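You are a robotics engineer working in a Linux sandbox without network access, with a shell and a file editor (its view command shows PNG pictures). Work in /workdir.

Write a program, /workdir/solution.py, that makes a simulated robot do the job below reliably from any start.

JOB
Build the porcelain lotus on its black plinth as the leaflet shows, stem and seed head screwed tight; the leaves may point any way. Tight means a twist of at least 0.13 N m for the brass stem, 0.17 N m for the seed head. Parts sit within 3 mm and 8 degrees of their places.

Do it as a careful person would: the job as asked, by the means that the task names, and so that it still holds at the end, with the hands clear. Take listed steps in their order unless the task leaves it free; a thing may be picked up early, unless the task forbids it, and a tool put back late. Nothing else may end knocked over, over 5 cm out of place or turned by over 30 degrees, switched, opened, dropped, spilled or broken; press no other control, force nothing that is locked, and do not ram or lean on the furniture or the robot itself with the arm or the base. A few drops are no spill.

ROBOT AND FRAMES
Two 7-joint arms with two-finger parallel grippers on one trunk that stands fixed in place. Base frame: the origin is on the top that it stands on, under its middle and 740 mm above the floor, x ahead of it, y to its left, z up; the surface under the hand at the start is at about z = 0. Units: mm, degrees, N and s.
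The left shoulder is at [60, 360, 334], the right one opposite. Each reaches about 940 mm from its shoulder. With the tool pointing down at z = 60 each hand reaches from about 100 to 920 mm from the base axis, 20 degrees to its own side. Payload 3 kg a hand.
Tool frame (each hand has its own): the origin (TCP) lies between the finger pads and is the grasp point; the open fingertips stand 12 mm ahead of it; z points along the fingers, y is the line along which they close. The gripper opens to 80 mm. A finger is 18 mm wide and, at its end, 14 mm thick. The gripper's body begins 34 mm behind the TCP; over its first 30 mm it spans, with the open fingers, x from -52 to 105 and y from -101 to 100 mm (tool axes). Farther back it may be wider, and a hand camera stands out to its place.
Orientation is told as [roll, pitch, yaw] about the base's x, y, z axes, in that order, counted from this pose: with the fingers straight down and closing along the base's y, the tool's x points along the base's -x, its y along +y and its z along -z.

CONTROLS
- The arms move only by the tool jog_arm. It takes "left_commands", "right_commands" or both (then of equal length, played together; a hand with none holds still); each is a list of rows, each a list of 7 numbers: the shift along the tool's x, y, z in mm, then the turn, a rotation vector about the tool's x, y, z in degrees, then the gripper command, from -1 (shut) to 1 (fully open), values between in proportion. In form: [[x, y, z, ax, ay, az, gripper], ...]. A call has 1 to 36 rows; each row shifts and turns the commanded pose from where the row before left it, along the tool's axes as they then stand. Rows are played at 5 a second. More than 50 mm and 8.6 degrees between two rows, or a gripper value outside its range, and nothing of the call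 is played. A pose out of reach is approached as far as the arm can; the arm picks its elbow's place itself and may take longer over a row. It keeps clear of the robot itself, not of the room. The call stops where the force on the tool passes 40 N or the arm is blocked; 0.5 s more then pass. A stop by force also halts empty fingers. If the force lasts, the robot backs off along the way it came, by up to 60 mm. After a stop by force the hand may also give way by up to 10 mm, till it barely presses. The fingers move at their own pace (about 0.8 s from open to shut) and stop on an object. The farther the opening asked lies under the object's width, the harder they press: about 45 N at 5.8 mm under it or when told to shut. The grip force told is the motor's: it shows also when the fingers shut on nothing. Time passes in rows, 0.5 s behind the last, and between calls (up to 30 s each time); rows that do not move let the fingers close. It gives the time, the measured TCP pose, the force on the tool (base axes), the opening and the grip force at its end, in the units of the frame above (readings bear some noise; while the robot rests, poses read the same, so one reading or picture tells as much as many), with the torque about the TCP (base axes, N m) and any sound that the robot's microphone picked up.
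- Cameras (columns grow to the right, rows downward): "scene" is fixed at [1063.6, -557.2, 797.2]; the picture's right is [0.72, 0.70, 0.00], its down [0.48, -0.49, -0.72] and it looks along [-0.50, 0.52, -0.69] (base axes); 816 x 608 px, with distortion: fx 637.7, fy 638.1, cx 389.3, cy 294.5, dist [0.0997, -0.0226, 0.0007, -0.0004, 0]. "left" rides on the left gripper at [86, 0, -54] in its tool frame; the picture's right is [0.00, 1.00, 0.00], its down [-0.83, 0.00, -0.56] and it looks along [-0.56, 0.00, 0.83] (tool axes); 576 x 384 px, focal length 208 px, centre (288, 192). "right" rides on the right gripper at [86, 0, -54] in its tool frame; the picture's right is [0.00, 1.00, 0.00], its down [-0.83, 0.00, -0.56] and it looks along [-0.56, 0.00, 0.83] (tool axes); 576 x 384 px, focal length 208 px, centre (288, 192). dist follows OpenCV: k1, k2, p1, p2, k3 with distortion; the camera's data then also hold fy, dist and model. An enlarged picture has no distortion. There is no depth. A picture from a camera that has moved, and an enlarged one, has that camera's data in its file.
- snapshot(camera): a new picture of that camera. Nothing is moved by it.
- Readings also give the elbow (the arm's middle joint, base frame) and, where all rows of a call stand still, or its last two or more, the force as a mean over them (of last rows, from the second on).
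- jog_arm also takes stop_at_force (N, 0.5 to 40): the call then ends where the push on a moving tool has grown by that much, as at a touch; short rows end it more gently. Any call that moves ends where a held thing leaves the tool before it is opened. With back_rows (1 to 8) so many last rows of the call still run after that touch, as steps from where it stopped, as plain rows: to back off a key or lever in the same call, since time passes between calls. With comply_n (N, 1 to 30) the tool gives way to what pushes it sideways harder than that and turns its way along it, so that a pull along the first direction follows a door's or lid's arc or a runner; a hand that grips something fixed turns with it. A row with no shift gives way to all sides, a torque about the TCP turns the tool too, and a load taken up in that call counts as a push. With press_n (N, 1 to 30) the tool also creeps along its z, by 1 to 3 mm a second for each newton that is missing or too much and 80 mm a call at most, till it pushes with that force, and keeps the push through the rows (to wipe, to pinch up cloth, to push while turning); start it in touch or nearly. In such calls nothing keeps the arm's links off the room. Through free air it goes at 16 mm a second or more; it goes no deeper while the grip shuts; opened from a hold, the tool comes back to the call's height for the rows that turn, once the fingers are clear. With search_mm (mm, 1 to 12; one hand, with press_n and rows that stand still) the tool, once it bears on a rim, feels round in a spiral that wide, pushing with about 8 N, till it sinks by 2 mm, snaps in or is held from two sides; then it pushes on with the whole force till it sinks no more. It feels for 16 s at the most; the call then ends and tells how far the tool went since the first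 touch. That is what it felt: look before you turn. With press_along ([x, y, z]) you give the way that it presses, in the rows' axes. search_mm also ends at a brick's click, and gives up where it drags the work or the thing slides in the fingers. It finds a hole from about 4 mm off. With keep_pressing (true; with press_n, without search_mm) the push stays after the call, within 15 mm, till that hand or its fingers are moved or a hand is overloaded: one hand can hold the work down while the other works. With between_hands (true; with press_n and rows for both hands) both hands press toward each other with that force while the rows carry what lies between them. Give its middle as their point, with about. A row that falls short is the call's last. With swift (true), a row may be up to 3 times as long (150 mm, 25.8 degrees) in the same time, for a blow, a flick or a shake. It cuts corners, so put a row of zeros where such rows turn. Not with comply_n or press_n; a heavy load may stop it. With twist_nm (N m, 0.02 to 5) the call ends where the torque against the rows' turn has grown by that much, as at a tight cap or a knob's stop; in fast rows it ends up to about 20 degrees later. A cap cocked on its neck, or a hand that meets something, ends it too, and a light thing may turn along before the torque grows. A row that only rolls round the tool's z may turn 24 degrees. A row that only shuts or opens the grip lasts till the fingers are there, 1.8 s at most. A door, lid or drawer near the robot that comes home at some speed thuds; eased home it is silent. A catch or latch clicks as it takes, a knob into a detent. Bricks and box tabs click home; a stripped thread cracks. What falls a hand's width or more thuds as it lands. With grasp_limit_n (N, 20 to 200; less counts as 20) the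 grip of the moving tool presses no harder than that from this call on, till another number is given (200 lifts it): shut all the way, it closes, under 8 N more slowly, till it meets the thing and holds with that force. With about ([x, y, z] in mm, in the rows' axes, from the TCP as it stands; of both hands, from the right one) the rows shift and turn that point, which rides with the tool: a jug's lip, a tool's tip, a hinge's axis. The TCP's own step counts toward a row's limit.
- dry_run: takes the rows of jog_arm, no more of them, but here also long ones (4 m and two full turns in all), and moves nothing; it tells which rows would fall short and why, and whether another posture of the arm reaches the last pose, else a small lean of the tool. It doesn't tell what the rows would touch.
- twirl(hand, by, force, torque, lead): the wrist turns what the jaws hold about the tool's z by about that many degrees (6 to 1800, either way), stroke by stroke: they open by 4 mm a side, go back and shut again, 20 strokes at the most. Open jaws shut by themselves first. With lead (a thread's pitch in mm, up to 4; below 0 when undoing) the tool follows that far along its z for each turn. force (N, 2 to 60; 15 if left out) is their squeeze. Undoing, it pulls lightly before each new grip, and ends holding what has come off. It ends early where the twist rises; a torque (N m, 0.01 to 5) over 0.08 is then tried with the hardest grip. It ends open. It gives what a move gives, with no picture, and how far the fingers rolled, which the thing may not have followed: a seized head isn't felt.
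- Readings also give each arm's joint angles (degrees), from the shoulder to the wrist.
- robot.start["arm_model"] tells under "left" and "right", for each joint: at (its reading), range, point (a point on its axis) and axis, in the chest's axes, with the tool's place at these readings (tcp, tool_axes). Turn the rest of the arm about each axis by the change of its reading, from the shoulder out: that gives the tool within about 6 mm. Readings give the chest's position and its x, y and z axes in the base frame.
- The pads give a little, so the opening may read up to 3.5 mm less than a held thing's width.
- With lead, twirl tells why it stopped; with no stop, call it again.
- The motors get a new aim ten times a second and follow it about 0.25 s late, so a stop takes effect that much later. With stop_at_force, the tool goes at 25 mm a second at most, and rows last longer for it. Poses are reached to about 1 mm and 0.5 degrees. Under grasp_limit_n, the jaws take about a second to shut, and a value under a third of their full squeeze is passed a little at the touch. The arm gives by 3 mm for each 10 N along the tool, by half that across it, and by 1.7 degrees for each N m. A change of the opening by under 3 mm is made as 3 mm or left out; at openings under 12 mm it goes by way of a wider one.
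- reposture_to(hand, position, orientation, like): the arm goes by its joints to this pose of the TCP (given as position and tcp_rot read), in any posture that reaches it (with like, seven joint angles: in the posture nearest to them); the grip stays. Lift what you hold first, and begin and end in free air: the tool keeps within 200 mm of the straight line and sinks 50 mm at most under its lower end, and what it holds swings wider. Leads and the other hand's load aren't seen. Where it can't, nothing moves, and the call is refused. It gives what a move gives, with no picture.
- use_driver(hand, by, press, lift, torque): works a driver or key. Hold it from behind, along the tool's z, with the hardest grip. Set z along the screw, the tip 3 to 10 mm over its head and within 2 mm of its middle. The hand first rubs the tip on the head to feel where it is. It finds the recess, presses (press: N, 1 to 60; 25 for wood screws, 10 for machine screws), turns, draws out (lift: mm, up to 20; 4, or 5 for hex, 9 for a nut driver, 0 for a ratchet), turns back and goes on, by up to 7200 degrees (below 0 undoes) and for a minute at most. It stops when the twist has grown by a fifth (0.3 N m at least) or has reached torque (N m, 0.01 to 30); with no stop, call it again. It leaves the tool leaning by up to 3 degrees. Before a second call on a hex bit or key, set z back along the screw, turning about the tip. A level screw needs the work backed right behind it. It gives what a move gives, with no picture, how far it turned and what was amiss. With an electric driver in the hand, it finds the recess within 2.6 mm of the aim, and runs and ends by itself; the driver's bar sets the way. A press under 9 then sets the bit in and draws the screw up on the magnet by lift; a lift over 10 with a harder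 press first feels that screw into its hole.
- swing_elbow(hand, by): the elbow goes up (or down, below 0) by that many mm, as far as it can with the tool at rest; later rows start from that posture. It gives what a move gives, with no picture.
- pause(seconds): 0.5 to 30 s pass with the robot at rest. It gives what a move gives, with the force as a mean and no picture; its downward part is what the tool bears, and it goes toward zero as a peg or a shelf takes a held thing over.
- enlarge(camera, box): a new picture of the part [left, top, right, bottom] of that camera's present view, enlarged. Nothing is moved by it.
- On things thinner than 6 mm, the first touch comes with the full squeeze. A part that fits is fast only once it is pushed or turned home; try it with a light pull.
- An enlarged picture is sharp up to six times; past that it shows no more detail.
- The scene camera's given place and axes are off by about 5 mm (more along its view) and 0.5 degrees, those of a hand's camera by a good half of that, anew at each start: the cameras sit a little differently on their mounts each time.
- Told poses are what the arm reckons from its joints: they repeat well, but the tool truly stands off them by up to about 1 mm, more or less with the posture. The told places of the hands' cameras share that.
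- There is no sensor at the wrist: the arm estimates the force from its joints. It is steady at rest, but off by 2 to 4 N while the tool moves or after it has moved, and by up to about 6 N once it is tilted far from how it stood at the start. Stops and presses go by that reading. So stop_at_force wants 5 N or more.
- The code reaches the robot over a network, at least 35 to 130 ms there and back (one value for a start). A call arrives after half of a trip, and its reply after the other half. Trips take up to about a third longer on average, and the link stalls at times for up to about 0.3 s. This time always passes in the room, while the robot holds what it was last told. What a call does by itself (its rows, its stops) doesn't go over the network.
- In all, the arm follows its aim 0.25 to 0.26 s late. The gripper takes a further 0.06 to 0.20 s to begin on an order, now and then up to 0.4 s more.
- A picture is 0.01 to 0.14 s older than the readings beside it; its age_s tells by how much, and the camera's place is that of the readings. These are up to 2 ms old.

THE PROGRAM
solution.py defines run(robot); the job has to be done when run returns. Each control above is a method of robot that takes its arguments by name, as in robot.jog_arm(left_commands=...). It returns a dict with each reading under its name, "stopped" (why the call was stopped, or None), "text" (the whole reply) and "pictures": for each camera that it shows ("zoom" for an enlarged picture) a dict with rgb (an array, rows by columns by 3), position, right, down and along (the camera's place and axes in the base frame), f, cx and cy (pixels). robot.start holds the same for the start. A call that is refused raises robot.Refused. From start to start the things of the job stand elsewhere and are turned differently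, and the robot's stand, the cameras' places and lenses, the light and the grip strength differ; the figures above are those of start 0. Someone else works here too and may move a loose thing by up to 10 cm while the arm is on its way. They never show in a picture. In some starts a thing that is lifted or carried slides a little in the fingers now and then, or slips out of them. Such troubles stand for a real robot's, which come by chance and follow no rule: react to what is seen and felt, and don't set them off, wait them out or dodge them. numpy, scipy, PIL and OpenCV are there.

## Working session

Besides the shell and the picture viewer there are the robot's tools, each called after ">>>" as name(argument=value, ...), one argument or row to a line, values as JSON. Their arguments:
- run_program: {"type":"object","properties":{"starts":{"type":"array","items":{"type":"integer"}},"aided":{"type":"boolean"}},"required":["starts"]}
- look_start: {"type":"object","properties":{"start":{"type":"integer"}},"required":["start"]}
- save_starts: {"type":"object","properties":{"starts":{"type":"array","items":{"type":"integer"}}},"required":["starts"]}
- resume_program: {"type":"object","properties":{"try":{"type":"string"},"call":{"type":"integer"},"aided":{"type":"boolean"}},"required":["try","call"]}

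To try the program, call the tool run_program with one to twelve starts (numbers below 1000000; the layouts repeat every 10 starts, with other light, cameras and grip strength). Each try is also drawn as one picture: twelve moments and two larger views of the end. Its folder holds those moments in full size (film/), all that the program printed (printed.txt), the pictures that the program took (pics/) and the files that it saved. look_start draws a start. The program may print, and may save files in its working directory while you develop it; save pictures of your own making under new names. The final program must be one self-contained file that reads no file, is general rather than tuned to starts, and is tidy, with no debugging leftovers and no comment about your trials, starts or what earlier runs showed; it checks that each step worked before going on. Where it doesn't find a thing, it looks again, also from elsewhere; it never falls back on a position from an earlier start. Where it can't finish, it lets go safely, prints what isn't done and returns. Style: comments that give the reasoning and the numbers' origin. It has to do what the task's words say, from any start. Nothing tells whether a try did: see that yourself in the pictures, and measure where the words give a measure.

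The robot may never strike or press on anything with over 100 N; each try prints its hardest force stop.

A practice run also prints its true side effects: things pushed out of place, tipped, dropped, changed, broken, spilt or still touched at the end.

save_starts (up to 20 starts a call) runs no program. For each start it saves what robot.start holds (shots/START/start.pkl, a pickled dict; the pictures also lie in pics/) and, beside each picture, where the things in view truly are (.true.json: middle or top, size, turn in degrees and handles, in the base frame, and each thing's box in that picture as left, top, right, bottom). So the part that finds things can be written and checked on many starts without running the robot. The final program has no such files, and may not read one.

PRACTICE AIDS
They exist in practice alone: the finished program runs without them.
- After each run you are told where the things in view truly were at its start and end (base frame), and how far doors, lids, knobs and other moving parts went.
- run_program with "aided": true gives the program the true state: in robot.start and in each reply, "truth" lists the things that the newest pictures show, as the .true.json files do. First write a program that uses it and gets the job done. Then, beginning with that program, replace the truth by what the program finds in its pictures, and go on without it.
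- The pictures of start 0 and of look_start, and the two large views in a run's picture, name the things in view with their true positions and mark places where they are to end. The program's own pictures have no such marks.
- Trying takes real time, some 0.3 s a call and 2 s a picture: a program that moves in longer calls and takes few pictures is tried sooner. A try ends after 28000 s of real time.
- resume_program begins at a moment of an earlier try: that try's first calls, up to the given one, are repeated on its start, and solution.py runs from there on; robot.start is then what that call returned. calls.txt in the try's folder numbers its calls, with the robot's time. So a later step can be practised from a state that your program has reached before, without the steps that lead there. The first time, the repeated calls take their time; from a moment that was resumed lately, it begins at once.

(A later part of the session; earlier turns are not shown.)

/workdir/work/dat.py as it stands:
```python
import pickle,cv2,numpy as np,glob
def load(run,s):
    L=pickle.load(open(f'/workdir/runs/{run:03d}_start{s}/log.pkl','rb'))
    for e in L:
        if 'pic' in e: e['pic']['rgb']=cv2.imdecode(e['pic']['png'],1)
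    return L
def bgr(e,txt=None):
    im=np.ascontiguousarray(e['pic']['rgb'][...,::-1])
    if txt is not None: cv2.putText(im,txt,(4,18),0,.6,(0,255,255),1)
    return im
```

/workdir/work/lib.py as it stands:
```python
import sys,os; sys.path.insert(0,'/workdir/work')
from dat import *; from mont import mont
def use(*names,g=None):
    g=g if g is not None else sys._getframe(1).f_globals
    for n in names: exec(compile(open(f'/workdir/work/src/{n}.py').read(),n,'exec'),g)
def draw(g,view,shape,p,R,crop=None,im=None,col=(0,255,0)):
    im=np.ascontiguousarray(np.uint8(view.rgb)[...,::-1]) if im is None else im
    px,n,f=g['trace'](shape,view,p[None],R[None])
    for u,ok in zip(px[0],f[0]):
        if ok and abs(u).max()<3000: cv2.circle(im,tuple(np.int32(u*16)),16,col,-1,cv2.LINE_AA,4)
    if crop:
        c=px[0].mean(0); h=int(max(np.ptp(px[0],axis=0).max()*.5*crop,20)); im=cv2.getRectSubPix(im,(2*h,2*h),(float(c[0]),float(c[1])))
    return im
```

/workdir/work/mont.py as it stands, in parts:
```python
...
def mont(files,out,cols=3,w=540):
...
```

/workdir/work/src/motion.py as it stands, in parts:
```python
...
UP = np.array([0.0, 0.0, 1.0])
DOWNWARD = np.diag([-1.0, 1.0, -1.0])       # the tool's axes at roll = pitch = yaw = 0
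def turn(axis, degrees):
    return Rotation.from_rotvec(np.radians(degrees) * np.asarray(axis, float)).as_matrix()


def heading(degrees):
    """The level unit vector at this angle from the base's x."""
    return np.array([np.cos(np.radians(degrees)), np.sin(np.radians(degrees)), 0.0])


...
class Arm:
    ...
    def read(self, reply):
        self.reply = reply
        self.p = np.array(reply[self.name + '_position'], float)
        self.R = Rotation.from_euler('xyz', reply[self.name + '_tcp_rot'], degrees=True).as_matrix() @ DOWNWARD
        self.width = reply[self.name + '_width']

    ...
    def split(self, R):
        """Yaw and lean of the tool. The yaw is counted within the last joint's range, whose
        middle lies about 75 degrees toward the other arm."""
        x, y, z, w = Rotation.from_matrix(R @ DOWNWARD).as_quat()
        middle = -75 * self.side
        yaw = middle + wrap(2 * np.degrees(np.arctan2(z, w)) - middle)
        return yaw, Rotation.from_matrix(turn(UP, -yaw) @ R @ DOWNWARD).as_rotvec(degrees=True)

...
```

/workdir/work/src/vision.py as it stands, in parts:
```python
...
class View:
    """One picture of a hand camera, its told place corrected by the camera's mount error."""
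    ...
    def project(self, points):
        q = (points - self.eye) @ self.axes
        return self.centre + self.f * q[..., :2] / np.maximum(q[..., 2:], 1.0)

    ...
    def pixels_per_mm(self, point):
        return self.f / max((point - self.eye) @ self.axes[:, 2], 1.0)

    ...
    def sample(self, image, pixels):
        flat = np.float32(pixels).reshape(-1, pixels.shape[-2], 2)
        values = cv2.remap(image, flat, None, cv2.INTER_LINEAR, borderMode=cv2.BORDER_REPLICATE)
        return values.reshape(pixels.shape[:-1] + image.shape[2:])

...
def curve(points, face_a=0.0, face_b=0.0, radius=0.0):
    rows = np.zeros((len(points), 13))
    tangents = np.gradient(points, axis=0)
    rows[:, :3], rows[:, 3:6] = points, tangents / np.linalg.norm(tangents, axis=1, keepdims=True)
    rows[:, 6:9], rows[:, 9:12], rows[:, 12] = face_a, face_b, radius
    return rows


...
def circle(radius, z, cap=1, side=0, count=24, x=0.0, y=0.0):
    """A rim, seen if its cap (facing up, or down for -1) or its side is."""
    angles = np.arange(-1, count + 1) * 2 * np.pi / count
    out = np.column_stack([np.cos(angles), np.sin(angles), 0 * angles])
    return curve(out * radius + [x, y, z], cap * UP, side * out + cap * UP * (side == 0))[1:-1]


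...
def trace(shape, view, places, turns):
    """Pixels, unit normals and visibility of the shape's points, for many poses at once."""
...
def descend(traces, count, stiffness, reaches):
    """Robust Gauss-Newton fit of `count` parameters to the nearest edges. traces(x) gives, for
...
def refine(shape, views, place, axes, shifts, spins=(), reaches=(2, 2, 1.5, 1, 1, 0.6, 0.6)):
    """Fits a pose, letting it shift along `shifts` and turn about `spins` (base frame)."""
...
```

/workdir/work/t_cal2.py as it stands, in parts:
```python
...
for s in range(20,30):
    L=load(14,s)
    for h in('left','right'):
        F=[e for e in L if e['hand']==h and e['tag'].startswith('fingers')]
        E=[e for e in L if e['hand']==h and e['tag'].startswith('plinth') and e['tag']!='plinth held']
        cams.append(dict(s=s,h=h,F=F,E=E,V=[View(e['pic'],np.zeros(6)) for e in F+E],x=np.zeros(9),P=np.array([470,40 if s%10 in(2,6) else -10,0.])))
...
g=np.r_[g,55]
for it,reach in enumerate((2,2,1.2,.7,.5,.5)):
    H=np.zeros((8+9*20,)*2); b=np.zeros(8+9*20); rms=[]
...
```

View /workdir/work/a.png

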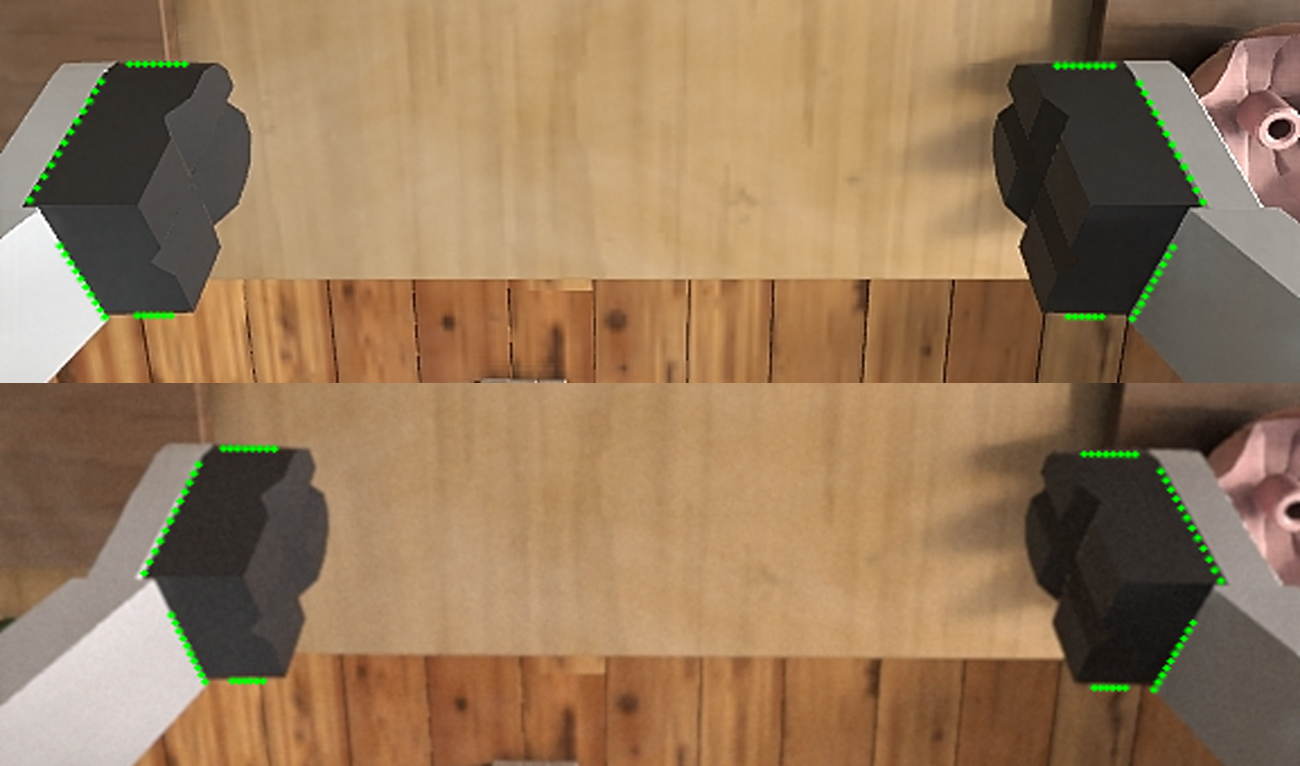

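```bash
cd /workdir/work; cat > t_set.py <<'E'
from lib import *
use('motion','vision')
M=[];A=[]
for s in range(20):
    st=pickle.load(open(f'/workdir/shots/{s}/start.pkl','rb'))
    for h in('left','right'):
        c=st['pictures'][h]; R=Rotation.from_euler('xyz',st[h+'_tcp_rot'],degrees=True).as_matrix()@DOWNWARD
        M.append(R.T@(c['position']-st[h+'_position'])); A.append(R.T@np.column_stack([c['right'],c['down'],c['along']]))
print(np.mean(M,0),np.std(M,0),np.mean(A,0).round(4)); m=np.mean(M,0); a=Rotation.from_matrix(A).mean().as_matrix()
from collections import defaultdict
D=defaultdict(list)
for s in range(20,30):
    for e in load(14,s):
        c=e['pic']; R=np.column_stack([c['right'],c['down'],c['along']])@a.T; p=c['position']-R@m
        D[e['tag'].split(' ')[0]].append([np.linalg.norm(p-e['p']),np.degrees(Rotation.from_matrix(R@e['R'].T).magnitude())])
for k,v in D.items(): print(k,np.mean(v,0).round(2),np.max(v,0).round(2))
E
python3 t_set.py
python3 - <<'E'
s=open('/workdir/work/t_cal2.py').read()
s=s.replace("    L=load(14,s)\n","""    L=load(14,s)
    for e in L:
        c=e['pic']; a=np.column_stack([[0,1,0],[-.8271,0,-.5621],[-.5621,0,.8271]]); e['R']=np.column_stack([c['right'],c['down'],c['along']])@a.T; e['p']=c['position']-e['R']@[86.3,0,-54.5]
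""").replace("(2,2,1.2,.7,.5,.5)","(2,2,1.2,.7,.5,.5,.5,.5)")
open('/workdir/work/t_cal2.py','w').write(s)
E
python3 t_cal2.py | tail -24
```

```text
[ 8.61974627e+01  8.61095371e-03 -5.46312626e+01] [0.24440614 0.24807397 0.53755638] [[ 1.000e-04 -8.271e-01 -5.621e-01]
 [ 1.000e+00 -0.000e+00  1.000e-04]
 [-1.000e-04 -5.621e-01  8.271e-01]]
survey [0.69 0.12] [1.02 0.28]
fingers [0.74 0.15] [1.13 0.3 ]
survey2 [0.8  0.19] [1.45 0.49]
plinth0 [0.67 0.09] [1.36 0.16]
fingers2 [0.73 0.1 ] [1.51 0.18]
plinth-90 [0.71 0.11] [1.16 0.22]
plinth70 [0.64 0.11] [0.99 0.21]
plinth90 [0.63 0.09] [0.95 0.2 ]
plinth-70 [0.71 0.12] [1.28 0.23]
near [0.65 0.09] [1.1  0.28]
A [0.67 0.11] [1.55 0.46]
B [0.64 0.09] [1.11 0.44]
pre [0.61 0.09] [0.84 0.14]
held [0.8 0.1] [1.69 0.15]
plinth [0.93 0.1 ] [1.66 0.14]
tip [0.61 0.11] [1.07 0.19]
[ 7.46  8.49  9.76 -8.    7.47 -6.77  9.79 55.09] [0.03 0.04 0.37 0.31 0.27]
[ 7.44  8.49  9.74 -8.    7.45 -6.76  9.77 55.1 ] [0.03 0.04 0.36 0.3  0.26]
sd [0.47 0.32 0.28 0.01 0.47 0.34 0.29 0.11]
20 l 0.68 [ 3.   2.9  3.8  0.1 -0.  -0.   0.2 -0.3  0. ] [0.03 0.04 0.53 0.6  0.26]
20 r 0.67 [-2.8  0.5 -2.9  0.  -0.2 -0.2  0.2 -0.2 -0. ] [0.04 0.03 0.48 0.25 0.27]
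21 l 0.63 [ 1.4  0.4 -7.2 -0.1 -0.1  0.2  0.  -0.   0. ] [0.03 0.04 0.35 0.26 0.23]
21 r 0.67 [-2.3  2.2  7.9  0.1 -0.   0.2 -0.1  0.1 -0. ] [0.04 0.05 0.75 0.27 0.15]
22 l 0.66 [-0.5 -1.9  3.6  0.1 -0.1 -0.3  0.4 -0.2 -0. ] [0.03 0.04 0.44 0.28 0.24]
22 r 0.7 [ 2.   1.4 -6.6 -0.   0.2  0.  -0.2 -0.2 -0. ] [0.02 0.03 0.08 0.06 0.44]
23 l 0.66 [-1.8 -1.4  0.2 -0.  -0.   0.1 -0.  -0.3  0. ] [0.03 0.03 0.48 0.24 0.37]
23 r 0.68 [ 0.5 -0.8  1.6  0.1  0.2  0.1  0.4 -0.2 -0. ] [0.03 0.03 0.41 0.44 0.23]
24 l 0.66 [ 0.8  0.7 -3.3  0.2  0.2 -0.1  0.1 -0.3 -0. ] [0.03 0.02 0.32 0.31 0.35]
24 r 0.65 [-1.4 -1.3  1.6 -0.   0.2  0.3 -0.  -0.   0. ] [0.06 0.05 0.46 0.22 0.13]
25 l 0.68 [ 0.7 -0.1 -3.3  0.1  0.2 -0.1 -0.2 -0.2  0. ] [0.04 0.03 0.42 0.71 0.24]
25 r 0.69 [-0.4 -3.2 -2.7 -0.   0.1 -0.  -0.4 -0.2  0. ] [0.04 0.04 0.17 0.4  0.38]
26 l 0.65 [-0.5  0.1 -5.1  0.1 -0.1 -0.2 -0.1 -0.2 -0. ] [0.03 0.03 0.21 0.27 0.22]
26 r 0.74 [-2.8  2.3 -6.6 -0.1  0.1 -0.1 -0.5 -0.2  0. ] [0.04 0.04 0.18 0.27 0.29]
27 l 0.66 [ 1.6  2.3  0.   0.2 -0.  -0.2  0.4 -0.3 -0. ] [0.03 0.05 0.43 0.4  0.23]
27 r 0.64 [-2.  -0.7 -2.5 -0.1  0.   0.1 -0.2 -0.2 -0. ] [0.03 0.04 0.16 0.22 0.08]
28 l 0.67 [ 0.1  1.8 -1.7  0.2 -0.1 -0.4  0.1 -0.  -0. ] [0.04 0.05 0.52 0.31 0.22]
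28 r 0.69 [ 0.4 -2.   0.2  0.1 -0.1 -0.1  0.1 -0.2 -0. ] [0.03 0.03 0.49 0.14 0.29]
29 l 0.69 [-1.1  3.6  0.6 -0.1  0.1 -0.2 -0.1 -0.3 -0. ] [0.03 0.03 0.32 0.24 0.3 ]
29 r 0.66 [ 0.2 -0.9 -3.9  0.1 -0.1 -0.1  0.1 -0.3 -0. ] [0.02 0.04 0.09 0.16 0.26]
[-0.24  0.3  -1.31  0.04  0.02 -0.06  0.01 -0.19 -0.01] [1.58 1.8  3.8  0.1  0.13 0.17 0.23 0.12 0.02]
```

```bash
cd /workdir/work; cat > t_set.py <<'E'
from lib import *
use('motion','vision')
a=np.column_stack([[0,1,0],[-.8271,0,-.5621],[-.5621,0,.8271]]); m=np.array([86.2,0,-54.6])
for s in (20,25):
    print()
    for e in [e for e in load(14,s) if e['hand']=='right'][:20]:
        c=e['pic']; R=np.column_stack([c['right'],c['down'],c['along']])@a.T; p=c['position']-R@m
        print(f"{e['tag'][:12]:12s}",e['p'],c['position'],(R.T@(p-e['p'])).round(2),Rotation.from_matrix(e['R'].T@R).as_rotvec(degrees=True).round(2))
E
python3 t_set.py
```

```text
survey       [ 528.9 -300.3  346.7] [ 469.5 -300.9  429.3] [-0.36 -0.32 -0.04] [ 0.  -0.1  0. ]
fingers      [ 528.9 -300.3  346.7] [ 469.5 -301.1  429.4] [-0.32 -0.53 -0.11] [ 0.01 -0.09  0.01]
survey2      [ 528.9 -300.3  346.7] [ 469.5 -301.   429.4] [-0.33 -0.46 -0.12] [ 0.   -0.09  0.04]
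plinth0      [474.4 -10.6 260. ] [411.8 -10.4 340.5] [ 0.23 -0.03  0.49] [-0.01 -0.02  0.02]
fingers2     [474.4 -10.6 260. ] [411.8 -10.4 340.5] [ 0.23 -0.03  0.49] [-0.01 -0.02  0.02]
plinth90     [469.6  -6.  258.6] [469.2 -69.1 339.3] [0.79 0.06 0.49] [ 0.07 -0.01 -0.03]
plinth-70    [471.2 -13.  259.3] [449.8  44.9 339.5] [-0.71 -0.13  0.44] [-0.02  0.06 -0.17]
near brass s [ 412.7 -306.7  264.1] [ 349.8 -306.9  344.2] [ 0.08 -0.12  0.5 ] [ 0.06 -0.04 -0.01]
A brass stem [ 412.7 -306.7  264.1] [ 349.9 -306.9  344.2] [ 0.02 -0.1   0.51] [ 0.07  0.   -0.03]
B brass stem [ 412.6 -165.9  264.3] [ 350.  -166.4  344.5] [-0.1  -0.38  0.39] [ 0.05 -0.07 -0.02]
pre stem     [ 399.7 -235.8  225. ] [ 313.7 -236.2  279.3] [-0.02 -0.52  0.58] [-0.05 -0.11 -0.09]
pre stem n   [ 399.7 -235.8  225. ] [ 313.6 -236.2  279.3] [ 0.08 -0.53  0.59] [-0.05 -0.11 -0.08]
held stem    [530.7  -9.7 240.5] [444.1 -10.8 294.7] [ 0.46 -0.78  0.48] [-0.12 -0.04 -0.02]
held stem n  [530.7  -9.7 240.5] [444.1 -11.  294.7] [ 0.44 -1.    0.46] [-0.12 -0.05 -0.  ]
held stem to [530.7  -9.7 240.5] [444.  -11.3 294.8] [ 0.54 -1.33  0.35] [-0.1  -0.06  0.01]
plinth held  [530.7  -9.7 240.5] [444.  -11.3 294.9] [ 0.53 -1.31  0.25] [-0.13 -0.06  0.02]
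tip above    [472.  -10.2 254.7] [385.7 -11.4 309. ] [ 0.2  -0.16  0.46] [-0.03 -0.1   0.12]
tip v        [530.4 -10.4 255.3] [444.2 -10.2 309.1] [ 0.12 -0.15  1.02] [ 0.05 -0.06 -0.  ]
tip 40       [529.9 -10.7 254.2] [497.8 -11.2 351. ] [ 0.18 -0.2   0.41] [ 0.06 -0.05 -0.05]
near stem be [ 713.3 -357.2  263.5] [ 650.9 -358.   344. ] [ 0.02 -0.3   0.37] [ 0.09 -0.15  0.04]

survey       [ 529.2 -300.3  347.3] [ 469.7 -300.4  429.9] [-0.05  0.11  0.38] [0.08 0.05 0.07]
fingers      [ 529.2 -300.3  347.3] [ 469.7 -300.3  429.8] [-0.08  0.21  0.47] [0.08 0.05 0.07]
survey2      [ 529.2 -300.3  347.3] [ 469.7 -300.3  429.8] [-0.09  0.2   0.46] [0.09 0.04 0.07]
plinth0      [473.7 -10.4 258.3] [411.2 -10.  338.6] [ 0.01 -0.12  0.55] [ 0.1   0.12 -0.  ]
fingers2     [473.7 -10.4 258.3] [411.2 -10.  338.6] [ 0.01 -0.13  0.55] [0.1  0.12 0.  ]
plinth90     [470.1  -7.6 259.2] [470.5 -70.  339.8] [0.13 0.27 0.42] [-0.11  0.14 -0.09]
plinth-70    [470.3 -11.2 259.4] [449.   47.6 339.7] [ 0.07 -0.57  0.6 ] [ 0.13 -0.05  0.02]
near brass s [ 407.  -299.3  264.2] [ 344.3 -299.3  344.9] [ 0.49 -0.15  0.48] [0.01 0.08 0.04]
A brass stem [ 407.  -299.3  264.2] [ 344.5 -299.3  345. ] [ 0.36 -0.15  0.36] [0.01 0.1  0.04]
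B brass stem [ 408.8 -160.9  265.5] [ 345.6 -161.   345.9] [ 0.65 -0.19  0.63] [0.01 0.07 0.06]
pre stem     [ 395.2 -229.4  224.6] [ 308.6 -229.4  278.5] [ 0.32 -0.06  0.57] [ 0.03  0.11 -0.  ]
pre stem n   [ 395.2 -229.4  224.6] [ 308.6 -229.4  278.6] [ 0.31 -0.05  0.47] [ 0.02  0.11 -0.  ]
held stem    [530.1  -9.3 238.7] [443.6  -9.  292.6] [0.27 0.18 0.64] [0.06 0.06 0.02]
held stem n  [530.1  -9.3 238.7] [443.5  -9.1 292.5] [0.36 0.11 0.73] [0.04 0.06 0.01]
held stem to [530.1  -9.3 238.7] [443.5  -9.2 292.5] [ 0.36 -0.01  0.73] [0.04 0.06 0.02]
plinth held  [530.1  -9.3 238.7] [443.5  -9.3 292.6] [ 0.36 -0.13  0.62] [0.05 0.05 0.03]
tip above    [469.9  -9.8 255.1] [383.5  -9.9 309.2] [0.37 0.02 0.77] [0.04 0.08 0.12]
tip v        [529.7 -10.3 255.3] [443.2  -9.7 309.1] [0.28 0.14 0.78] [ 0.06  0.09 -0.01]
tip 40       [530.9 -10.2 255. ] [499.6 -10.3 351.9] [ 0.22 -0.11  0.76] [0.07 0.08 0.03]
near stem be [ 633.2 -480.2  263. ] [ 570.7 -480.1  343.9] [ 0.58 -0.08  0.55] [0.03 0.1  0.04]
```

```bash
cd /workdir/work; cat > t_set.py <<'E'
from lib import *
use('motion','vision')
a=np.column_stack([[0,1,0],[-.8271,0,-.5621],[-.5621,0,.8271]]); O=[]
for s in range(20,30):
  L=load(14,s)
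  for h in('left','right'):
    o=[]
    for e in [e for e in L if e['hand']==h]:
        c=e['pic']; R=np.column_stack([c['right'],c['down'],c['along']])@a.T
        o.append(np.r_[e['R'].T@(c['position']-e['p']),Rotation.from_matrix(e['R'].T@R).as_rotvec(degrees=True)])
    O.append([np.mean(o,0),np.std(o,0)])
O=np.array(O); print('mean',O[:,0].mean(0).round(2),'between',O[:,0].std(0).round(2),'within',O[:,1].mean(0).round(2))
E
python3 t_set.py
```

```text
mean [ 8.636e+01  1.000e-02 -5.462e+01  2.000e-02 -0.000e+00  1.000e-02] between [0.16 0.16 0.55 0.03 0.04 0.04] within [0.19 0.23 0.22 0.05 0.06 0.05]
```

```bash
cd /workdir/work
ls ../runs/010_start4/*.pkl ../runs/012_start4/*.pkl 2>/dev/null | head; python3 - <<'E'
from lib import *
ims=[]
for n in 'b1_pre b1_held l1_pre l1_held se_pre se_held r1_held r2_held r3_pre r3_held r4_pre r4_held'.split():
    im=cv2.imread(f'../runs/009_start4/{n}.png'); cv2.putText(im,n,(4,18),0,.6,(0,255,255),1); ims.append(im)
mont(ims,'a.png',4,440)
E
```

```text
../runs/010_start4/held.pkl
../runs/010_start4/hold.pkl
../runs/010_start4/seated.pkl
../runs/012_start4/g0a.pkl
../runs/012_start4/g0b.pkl
../runs/012_start4/g1a.pkl
../runs/012_start4/g1b.pkl
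../runs/012_start4/g2a.pkl
../runs/012_start4/g2b.pkl
../runs/012_start4/hold.pkl
```

View /workdir/work/a.png

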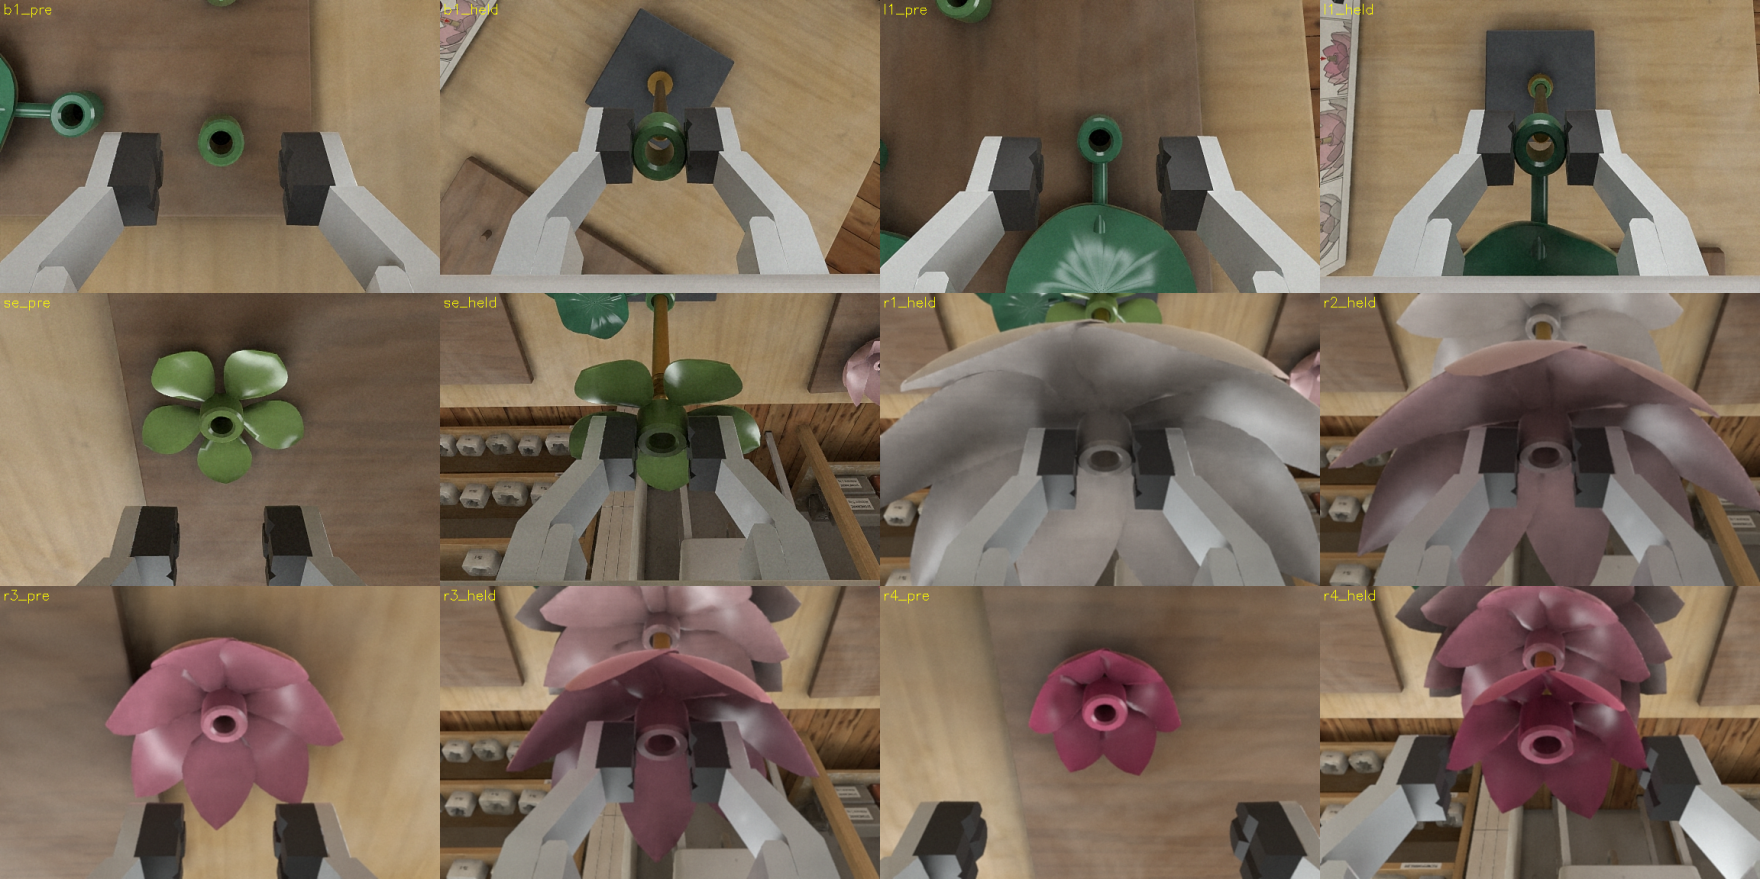

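```bash
cd /workdir/work; cat > t_shape.py <<'E'
from lib import *
use('motion','vision')
cal=pickle.load(open('cal.pkl','rb'))
def rim(n,R,H,a,b,c,d,w=1):
    s=np.linspace(0,1,9); out=[]
    for k in range(n):
        for sg in(1,-1):
            ang=(k+sg*w*s/2)*2*np.pi/n; r=R-a*s-b*s*s
            out.append(curve(np.column_stack([r*np.cos(ang),r*np.sin(ang),H-c*s-d*s*s]))[1:-1])
    return np.vstack(out)
K={'widest':(lambda q:rim(8,*q),[62,43,6,5,10,5],15,0),'wide p':(lambda q:rim(8,*q),[52,39,4,4,10,5],15,0),'narrow':(lambda q:rim(7,*q),[41,32,3,3,8,4],15,2),
 'smallest':(lambda q:rim(6,*q),[29,24,2,3,6,3],15,0),'sepal':(lambda q:rim(5,*q,w=.62),[36.5,8,2,6,0,0],12,3.4),
 'large':(lambda q:circle(q[1],q[2],x=q[0],count=32),[64,37.5,10],14,46.5),'small lotus':(lambda q:circle(q[1],q[2],x=q[0],count=32),[53,27,10],14,35.5),
 'bead':(lambda q:circle(q[0],q[1]),[9,17],18,0),
 'seed':(lambda q:np.vstack([circle(q[0],q[1]),circle(q[2],q[3],count=8)]),[13.2,24,1.9,25.5],26,0)}
DATA={s:load(14,s) for s in range(20,30)}; ims=[]
for name,(f,q0,h,off) in K.items():
    Q=[];prof=[]; rs=np.arange(1,14.1,.2)
    for s,L in DATA.items():
        A=[i for i,e in enumerate(L) if e['tag'].startswith('A ') and name in e['tag']]
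        for i in A:
            E=L[i:i+2]; V=[View(e['pic'],cal[s,e['hand']][:6]) for e in E]; c=(V[0].eye+V[1].eye)/2+[50,0,0]
            t=min([t for t in L[i-1]['truth'] if name in t['name']],key=lambda t:np.hypot(*(t['centre']-c)[:2]))
            if t['tilt']: continue
            p=np.array([*t['centre'][:2],t['foot_top_z'][0]])-off*heading(t['yaw']); R=turn(UP,t['yaw'])
            hub=circle(4.8,h) if name!='seed' else circle(1.9,25.5,count=8)
            p0=p.copy(); p,_=refine(hub,V,p,R,np.eye(3)[:2])
            q0=np.array(q0,float)
            def traces(X):
                out=[]
                for v in V:
                    T=[trace(np.vstack([hub,f(q0+x[3:])]),v,(p+[x[0],x[1],0])[None],turn(UP,x[2])[None]@R) for x in X]
                    out.append((v,v.pixels_per_mm(p),*[np.concatenate(t) for t in zip(*T)]))
                return out
            x=descend(traces,3+len(q0),.003,(3,3,2,2,1,1,.7,.7)); Q.append(np.r_[p+[x[0],x[1],0]-p0,x[2],q0+x[3:]]); p=p+[x[0],x[1],0]; R=turn(UP,x[2])@R
            for v in V:
                a=np.linspace(0,6.28,48); P=p+h*UP+rs[:,None,None]*np.stack([np.cos(a),np.sin(a),0*a],-1); I=v.sample(v.even,v.project(P)); prof.append(np.median(np.linalg.norm(np.gradient(I,axis=0),axis=-1),1))
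    Q=np.array(Q); pr=np.mean(prof,0); pk=[(round(rs[i],1),round(pr[i]*5,2)) for i in range(1,len(rs)-1) if pr[i]>pr[i-1] and pr[i]>pr[i+1] and pr[i]>.012]
    print(name,len(Q),'\n  med',np.median(Q,0).round(2).tolist(),'\n  sd',Q.std(0).round(2).tolist(),'\n  ',np.array(pk).tolist())
    ims.append(draw(globals(),V[0],np.vstack([hub,f(np.median(Q,0)[4:])]),p,R,crop=1.25))
mont(ims,'a.png',5,340)
E
python3 t_shape.py
```

```text
widest 8 
  med [-0.02, 0.07, 0.0, -0.24, 61.73, 42.78, 5.51, 4.05, 12.82, 9.61] 
  sd [0.35, 0.36, 0.0, 0.29, 0.06, 0.36, 0.11, 0.11, 0.32, 0.31] 
   [[2.0, 0.10999999940395355], [4.4, 1.059999942779541], [6.8, 0.07000000029802322], [9.0, 0.5299999713897705], [11.8, 0.07999999821186066], [12.8, 0.09000000357627869]]
wide p 10 
  med [0.32, -0.01, 0.0, -0.12, 51.92, 38.58, 4.61, 3.24, 12.16, 8.73] 
  sd [0.39, 0.56, 0.0, 0.3, 0.08, 0.44, 0.06, 0.08, 0.2, 0.15] 
   [[1.8, 0.10999999940395355], [4.4, 1.2000000476837158], [9.0, 0.6000000238418579], [11.4, 0.09000000357627869], [13.2, 0.09000000357627869]]
narrow 9 
  med [0.28, 0.19, 0.0, -0.03, 40.78, 31.38, 3.62, 1.79, 9.34, 7.36] 
  sd [0.44, 0.48, 0.0, 0.28, 0.15, 0.83, 0.25, 0.26, 0.37, 0.42] 
   [[2.0, 0.07999999821186066], [4.4, 1.1100000143051147], [9.0, 0.6100000143051147], [11.0, 0.07000000029802322], [12.0, 0.07000000029802322], [12.4, 0.07000000029802322], [12.8, 0.07000000029802322]]
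smallest 10 
  med [0.28, -0.06, 0.0, -0.37, 28.92, 23.74, 2.51, 0.42, 6.3, 5.43] 
  sd [0.44, 0.42, 0.0, 0.42, 0.13, 0.82, 0.19, 0.15, 0.42, 0.2] 
   [[4.4, 1.25], [9.2, 0.75], [10.8, 0.07999999821186066], [13.0, 0.05999999865889549]]
sepal 10 
  med [-0.23, -0.64, 0.0, 0.11, 35.68, 9.52, 2.57, 2.35, 0.41, 2.35] 
  sd [0.49, 0.84, 0.0, 0.31, 0.07, 0.74, 0.17, 0.16, 0.53, 0.26] 
   [[2.4, 0.05999999865889549], [4.4, 1.0099999904632568], [5.6, 0.25999999046325684], [8.0, 0.18000000715255737], [9.0, 0.4699999988079071], [10.8, 0.07000000029802322], [11.6, 0.07000000029802322], [12.2, 0.05999999865889549]]
large 10 
  med [0.12, 0.13, 0.0, -0.37, 64.3, 38.08, 11.31] 
  sd [0.67, 0.54, 0.0, 0.08, 0.19, 0.07, 0.6] 
   [[4.6, 0.6200000047683716], [8.8, 0.23000000417232513]]
small lotus 10 
  med [0.25, 0.02, 0.0, -0.39, 53.23, 27.09, 11.32] 
  sd [0.56, 0.58, 0.0, 0.17, 0.18, 0.05, 0.68] 
   [[4.6, 0.7400000095367432], [8.8, 0.30000001192092896]]
bead 27 
  med [-0.02, 0.24, 0.0, 0.05, 8.87, 18.18] 
  sd [0.52, 0.48, 0.0, 0.04, 0.2, 0.55] 
   [[4.6, 0.800000011920929], [8.8, 0.33000001311302185]]
seed 10 
  med [0.08, -0.08, 0.0, 0.0, 13.61, 26.51, 2.01, 28.1] 
  sd [0.36, 0.45, 0.0, 0.0, 0.37, 1.68, 0.02, 0.48] 
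   [[1.8, 0.6600000262260437], [2.2, 0.5400000214576721], [6.0, 0.1899999976158142], [9.2, 0.14000000059604645], [13.8, 0.7200000286102295]]
```

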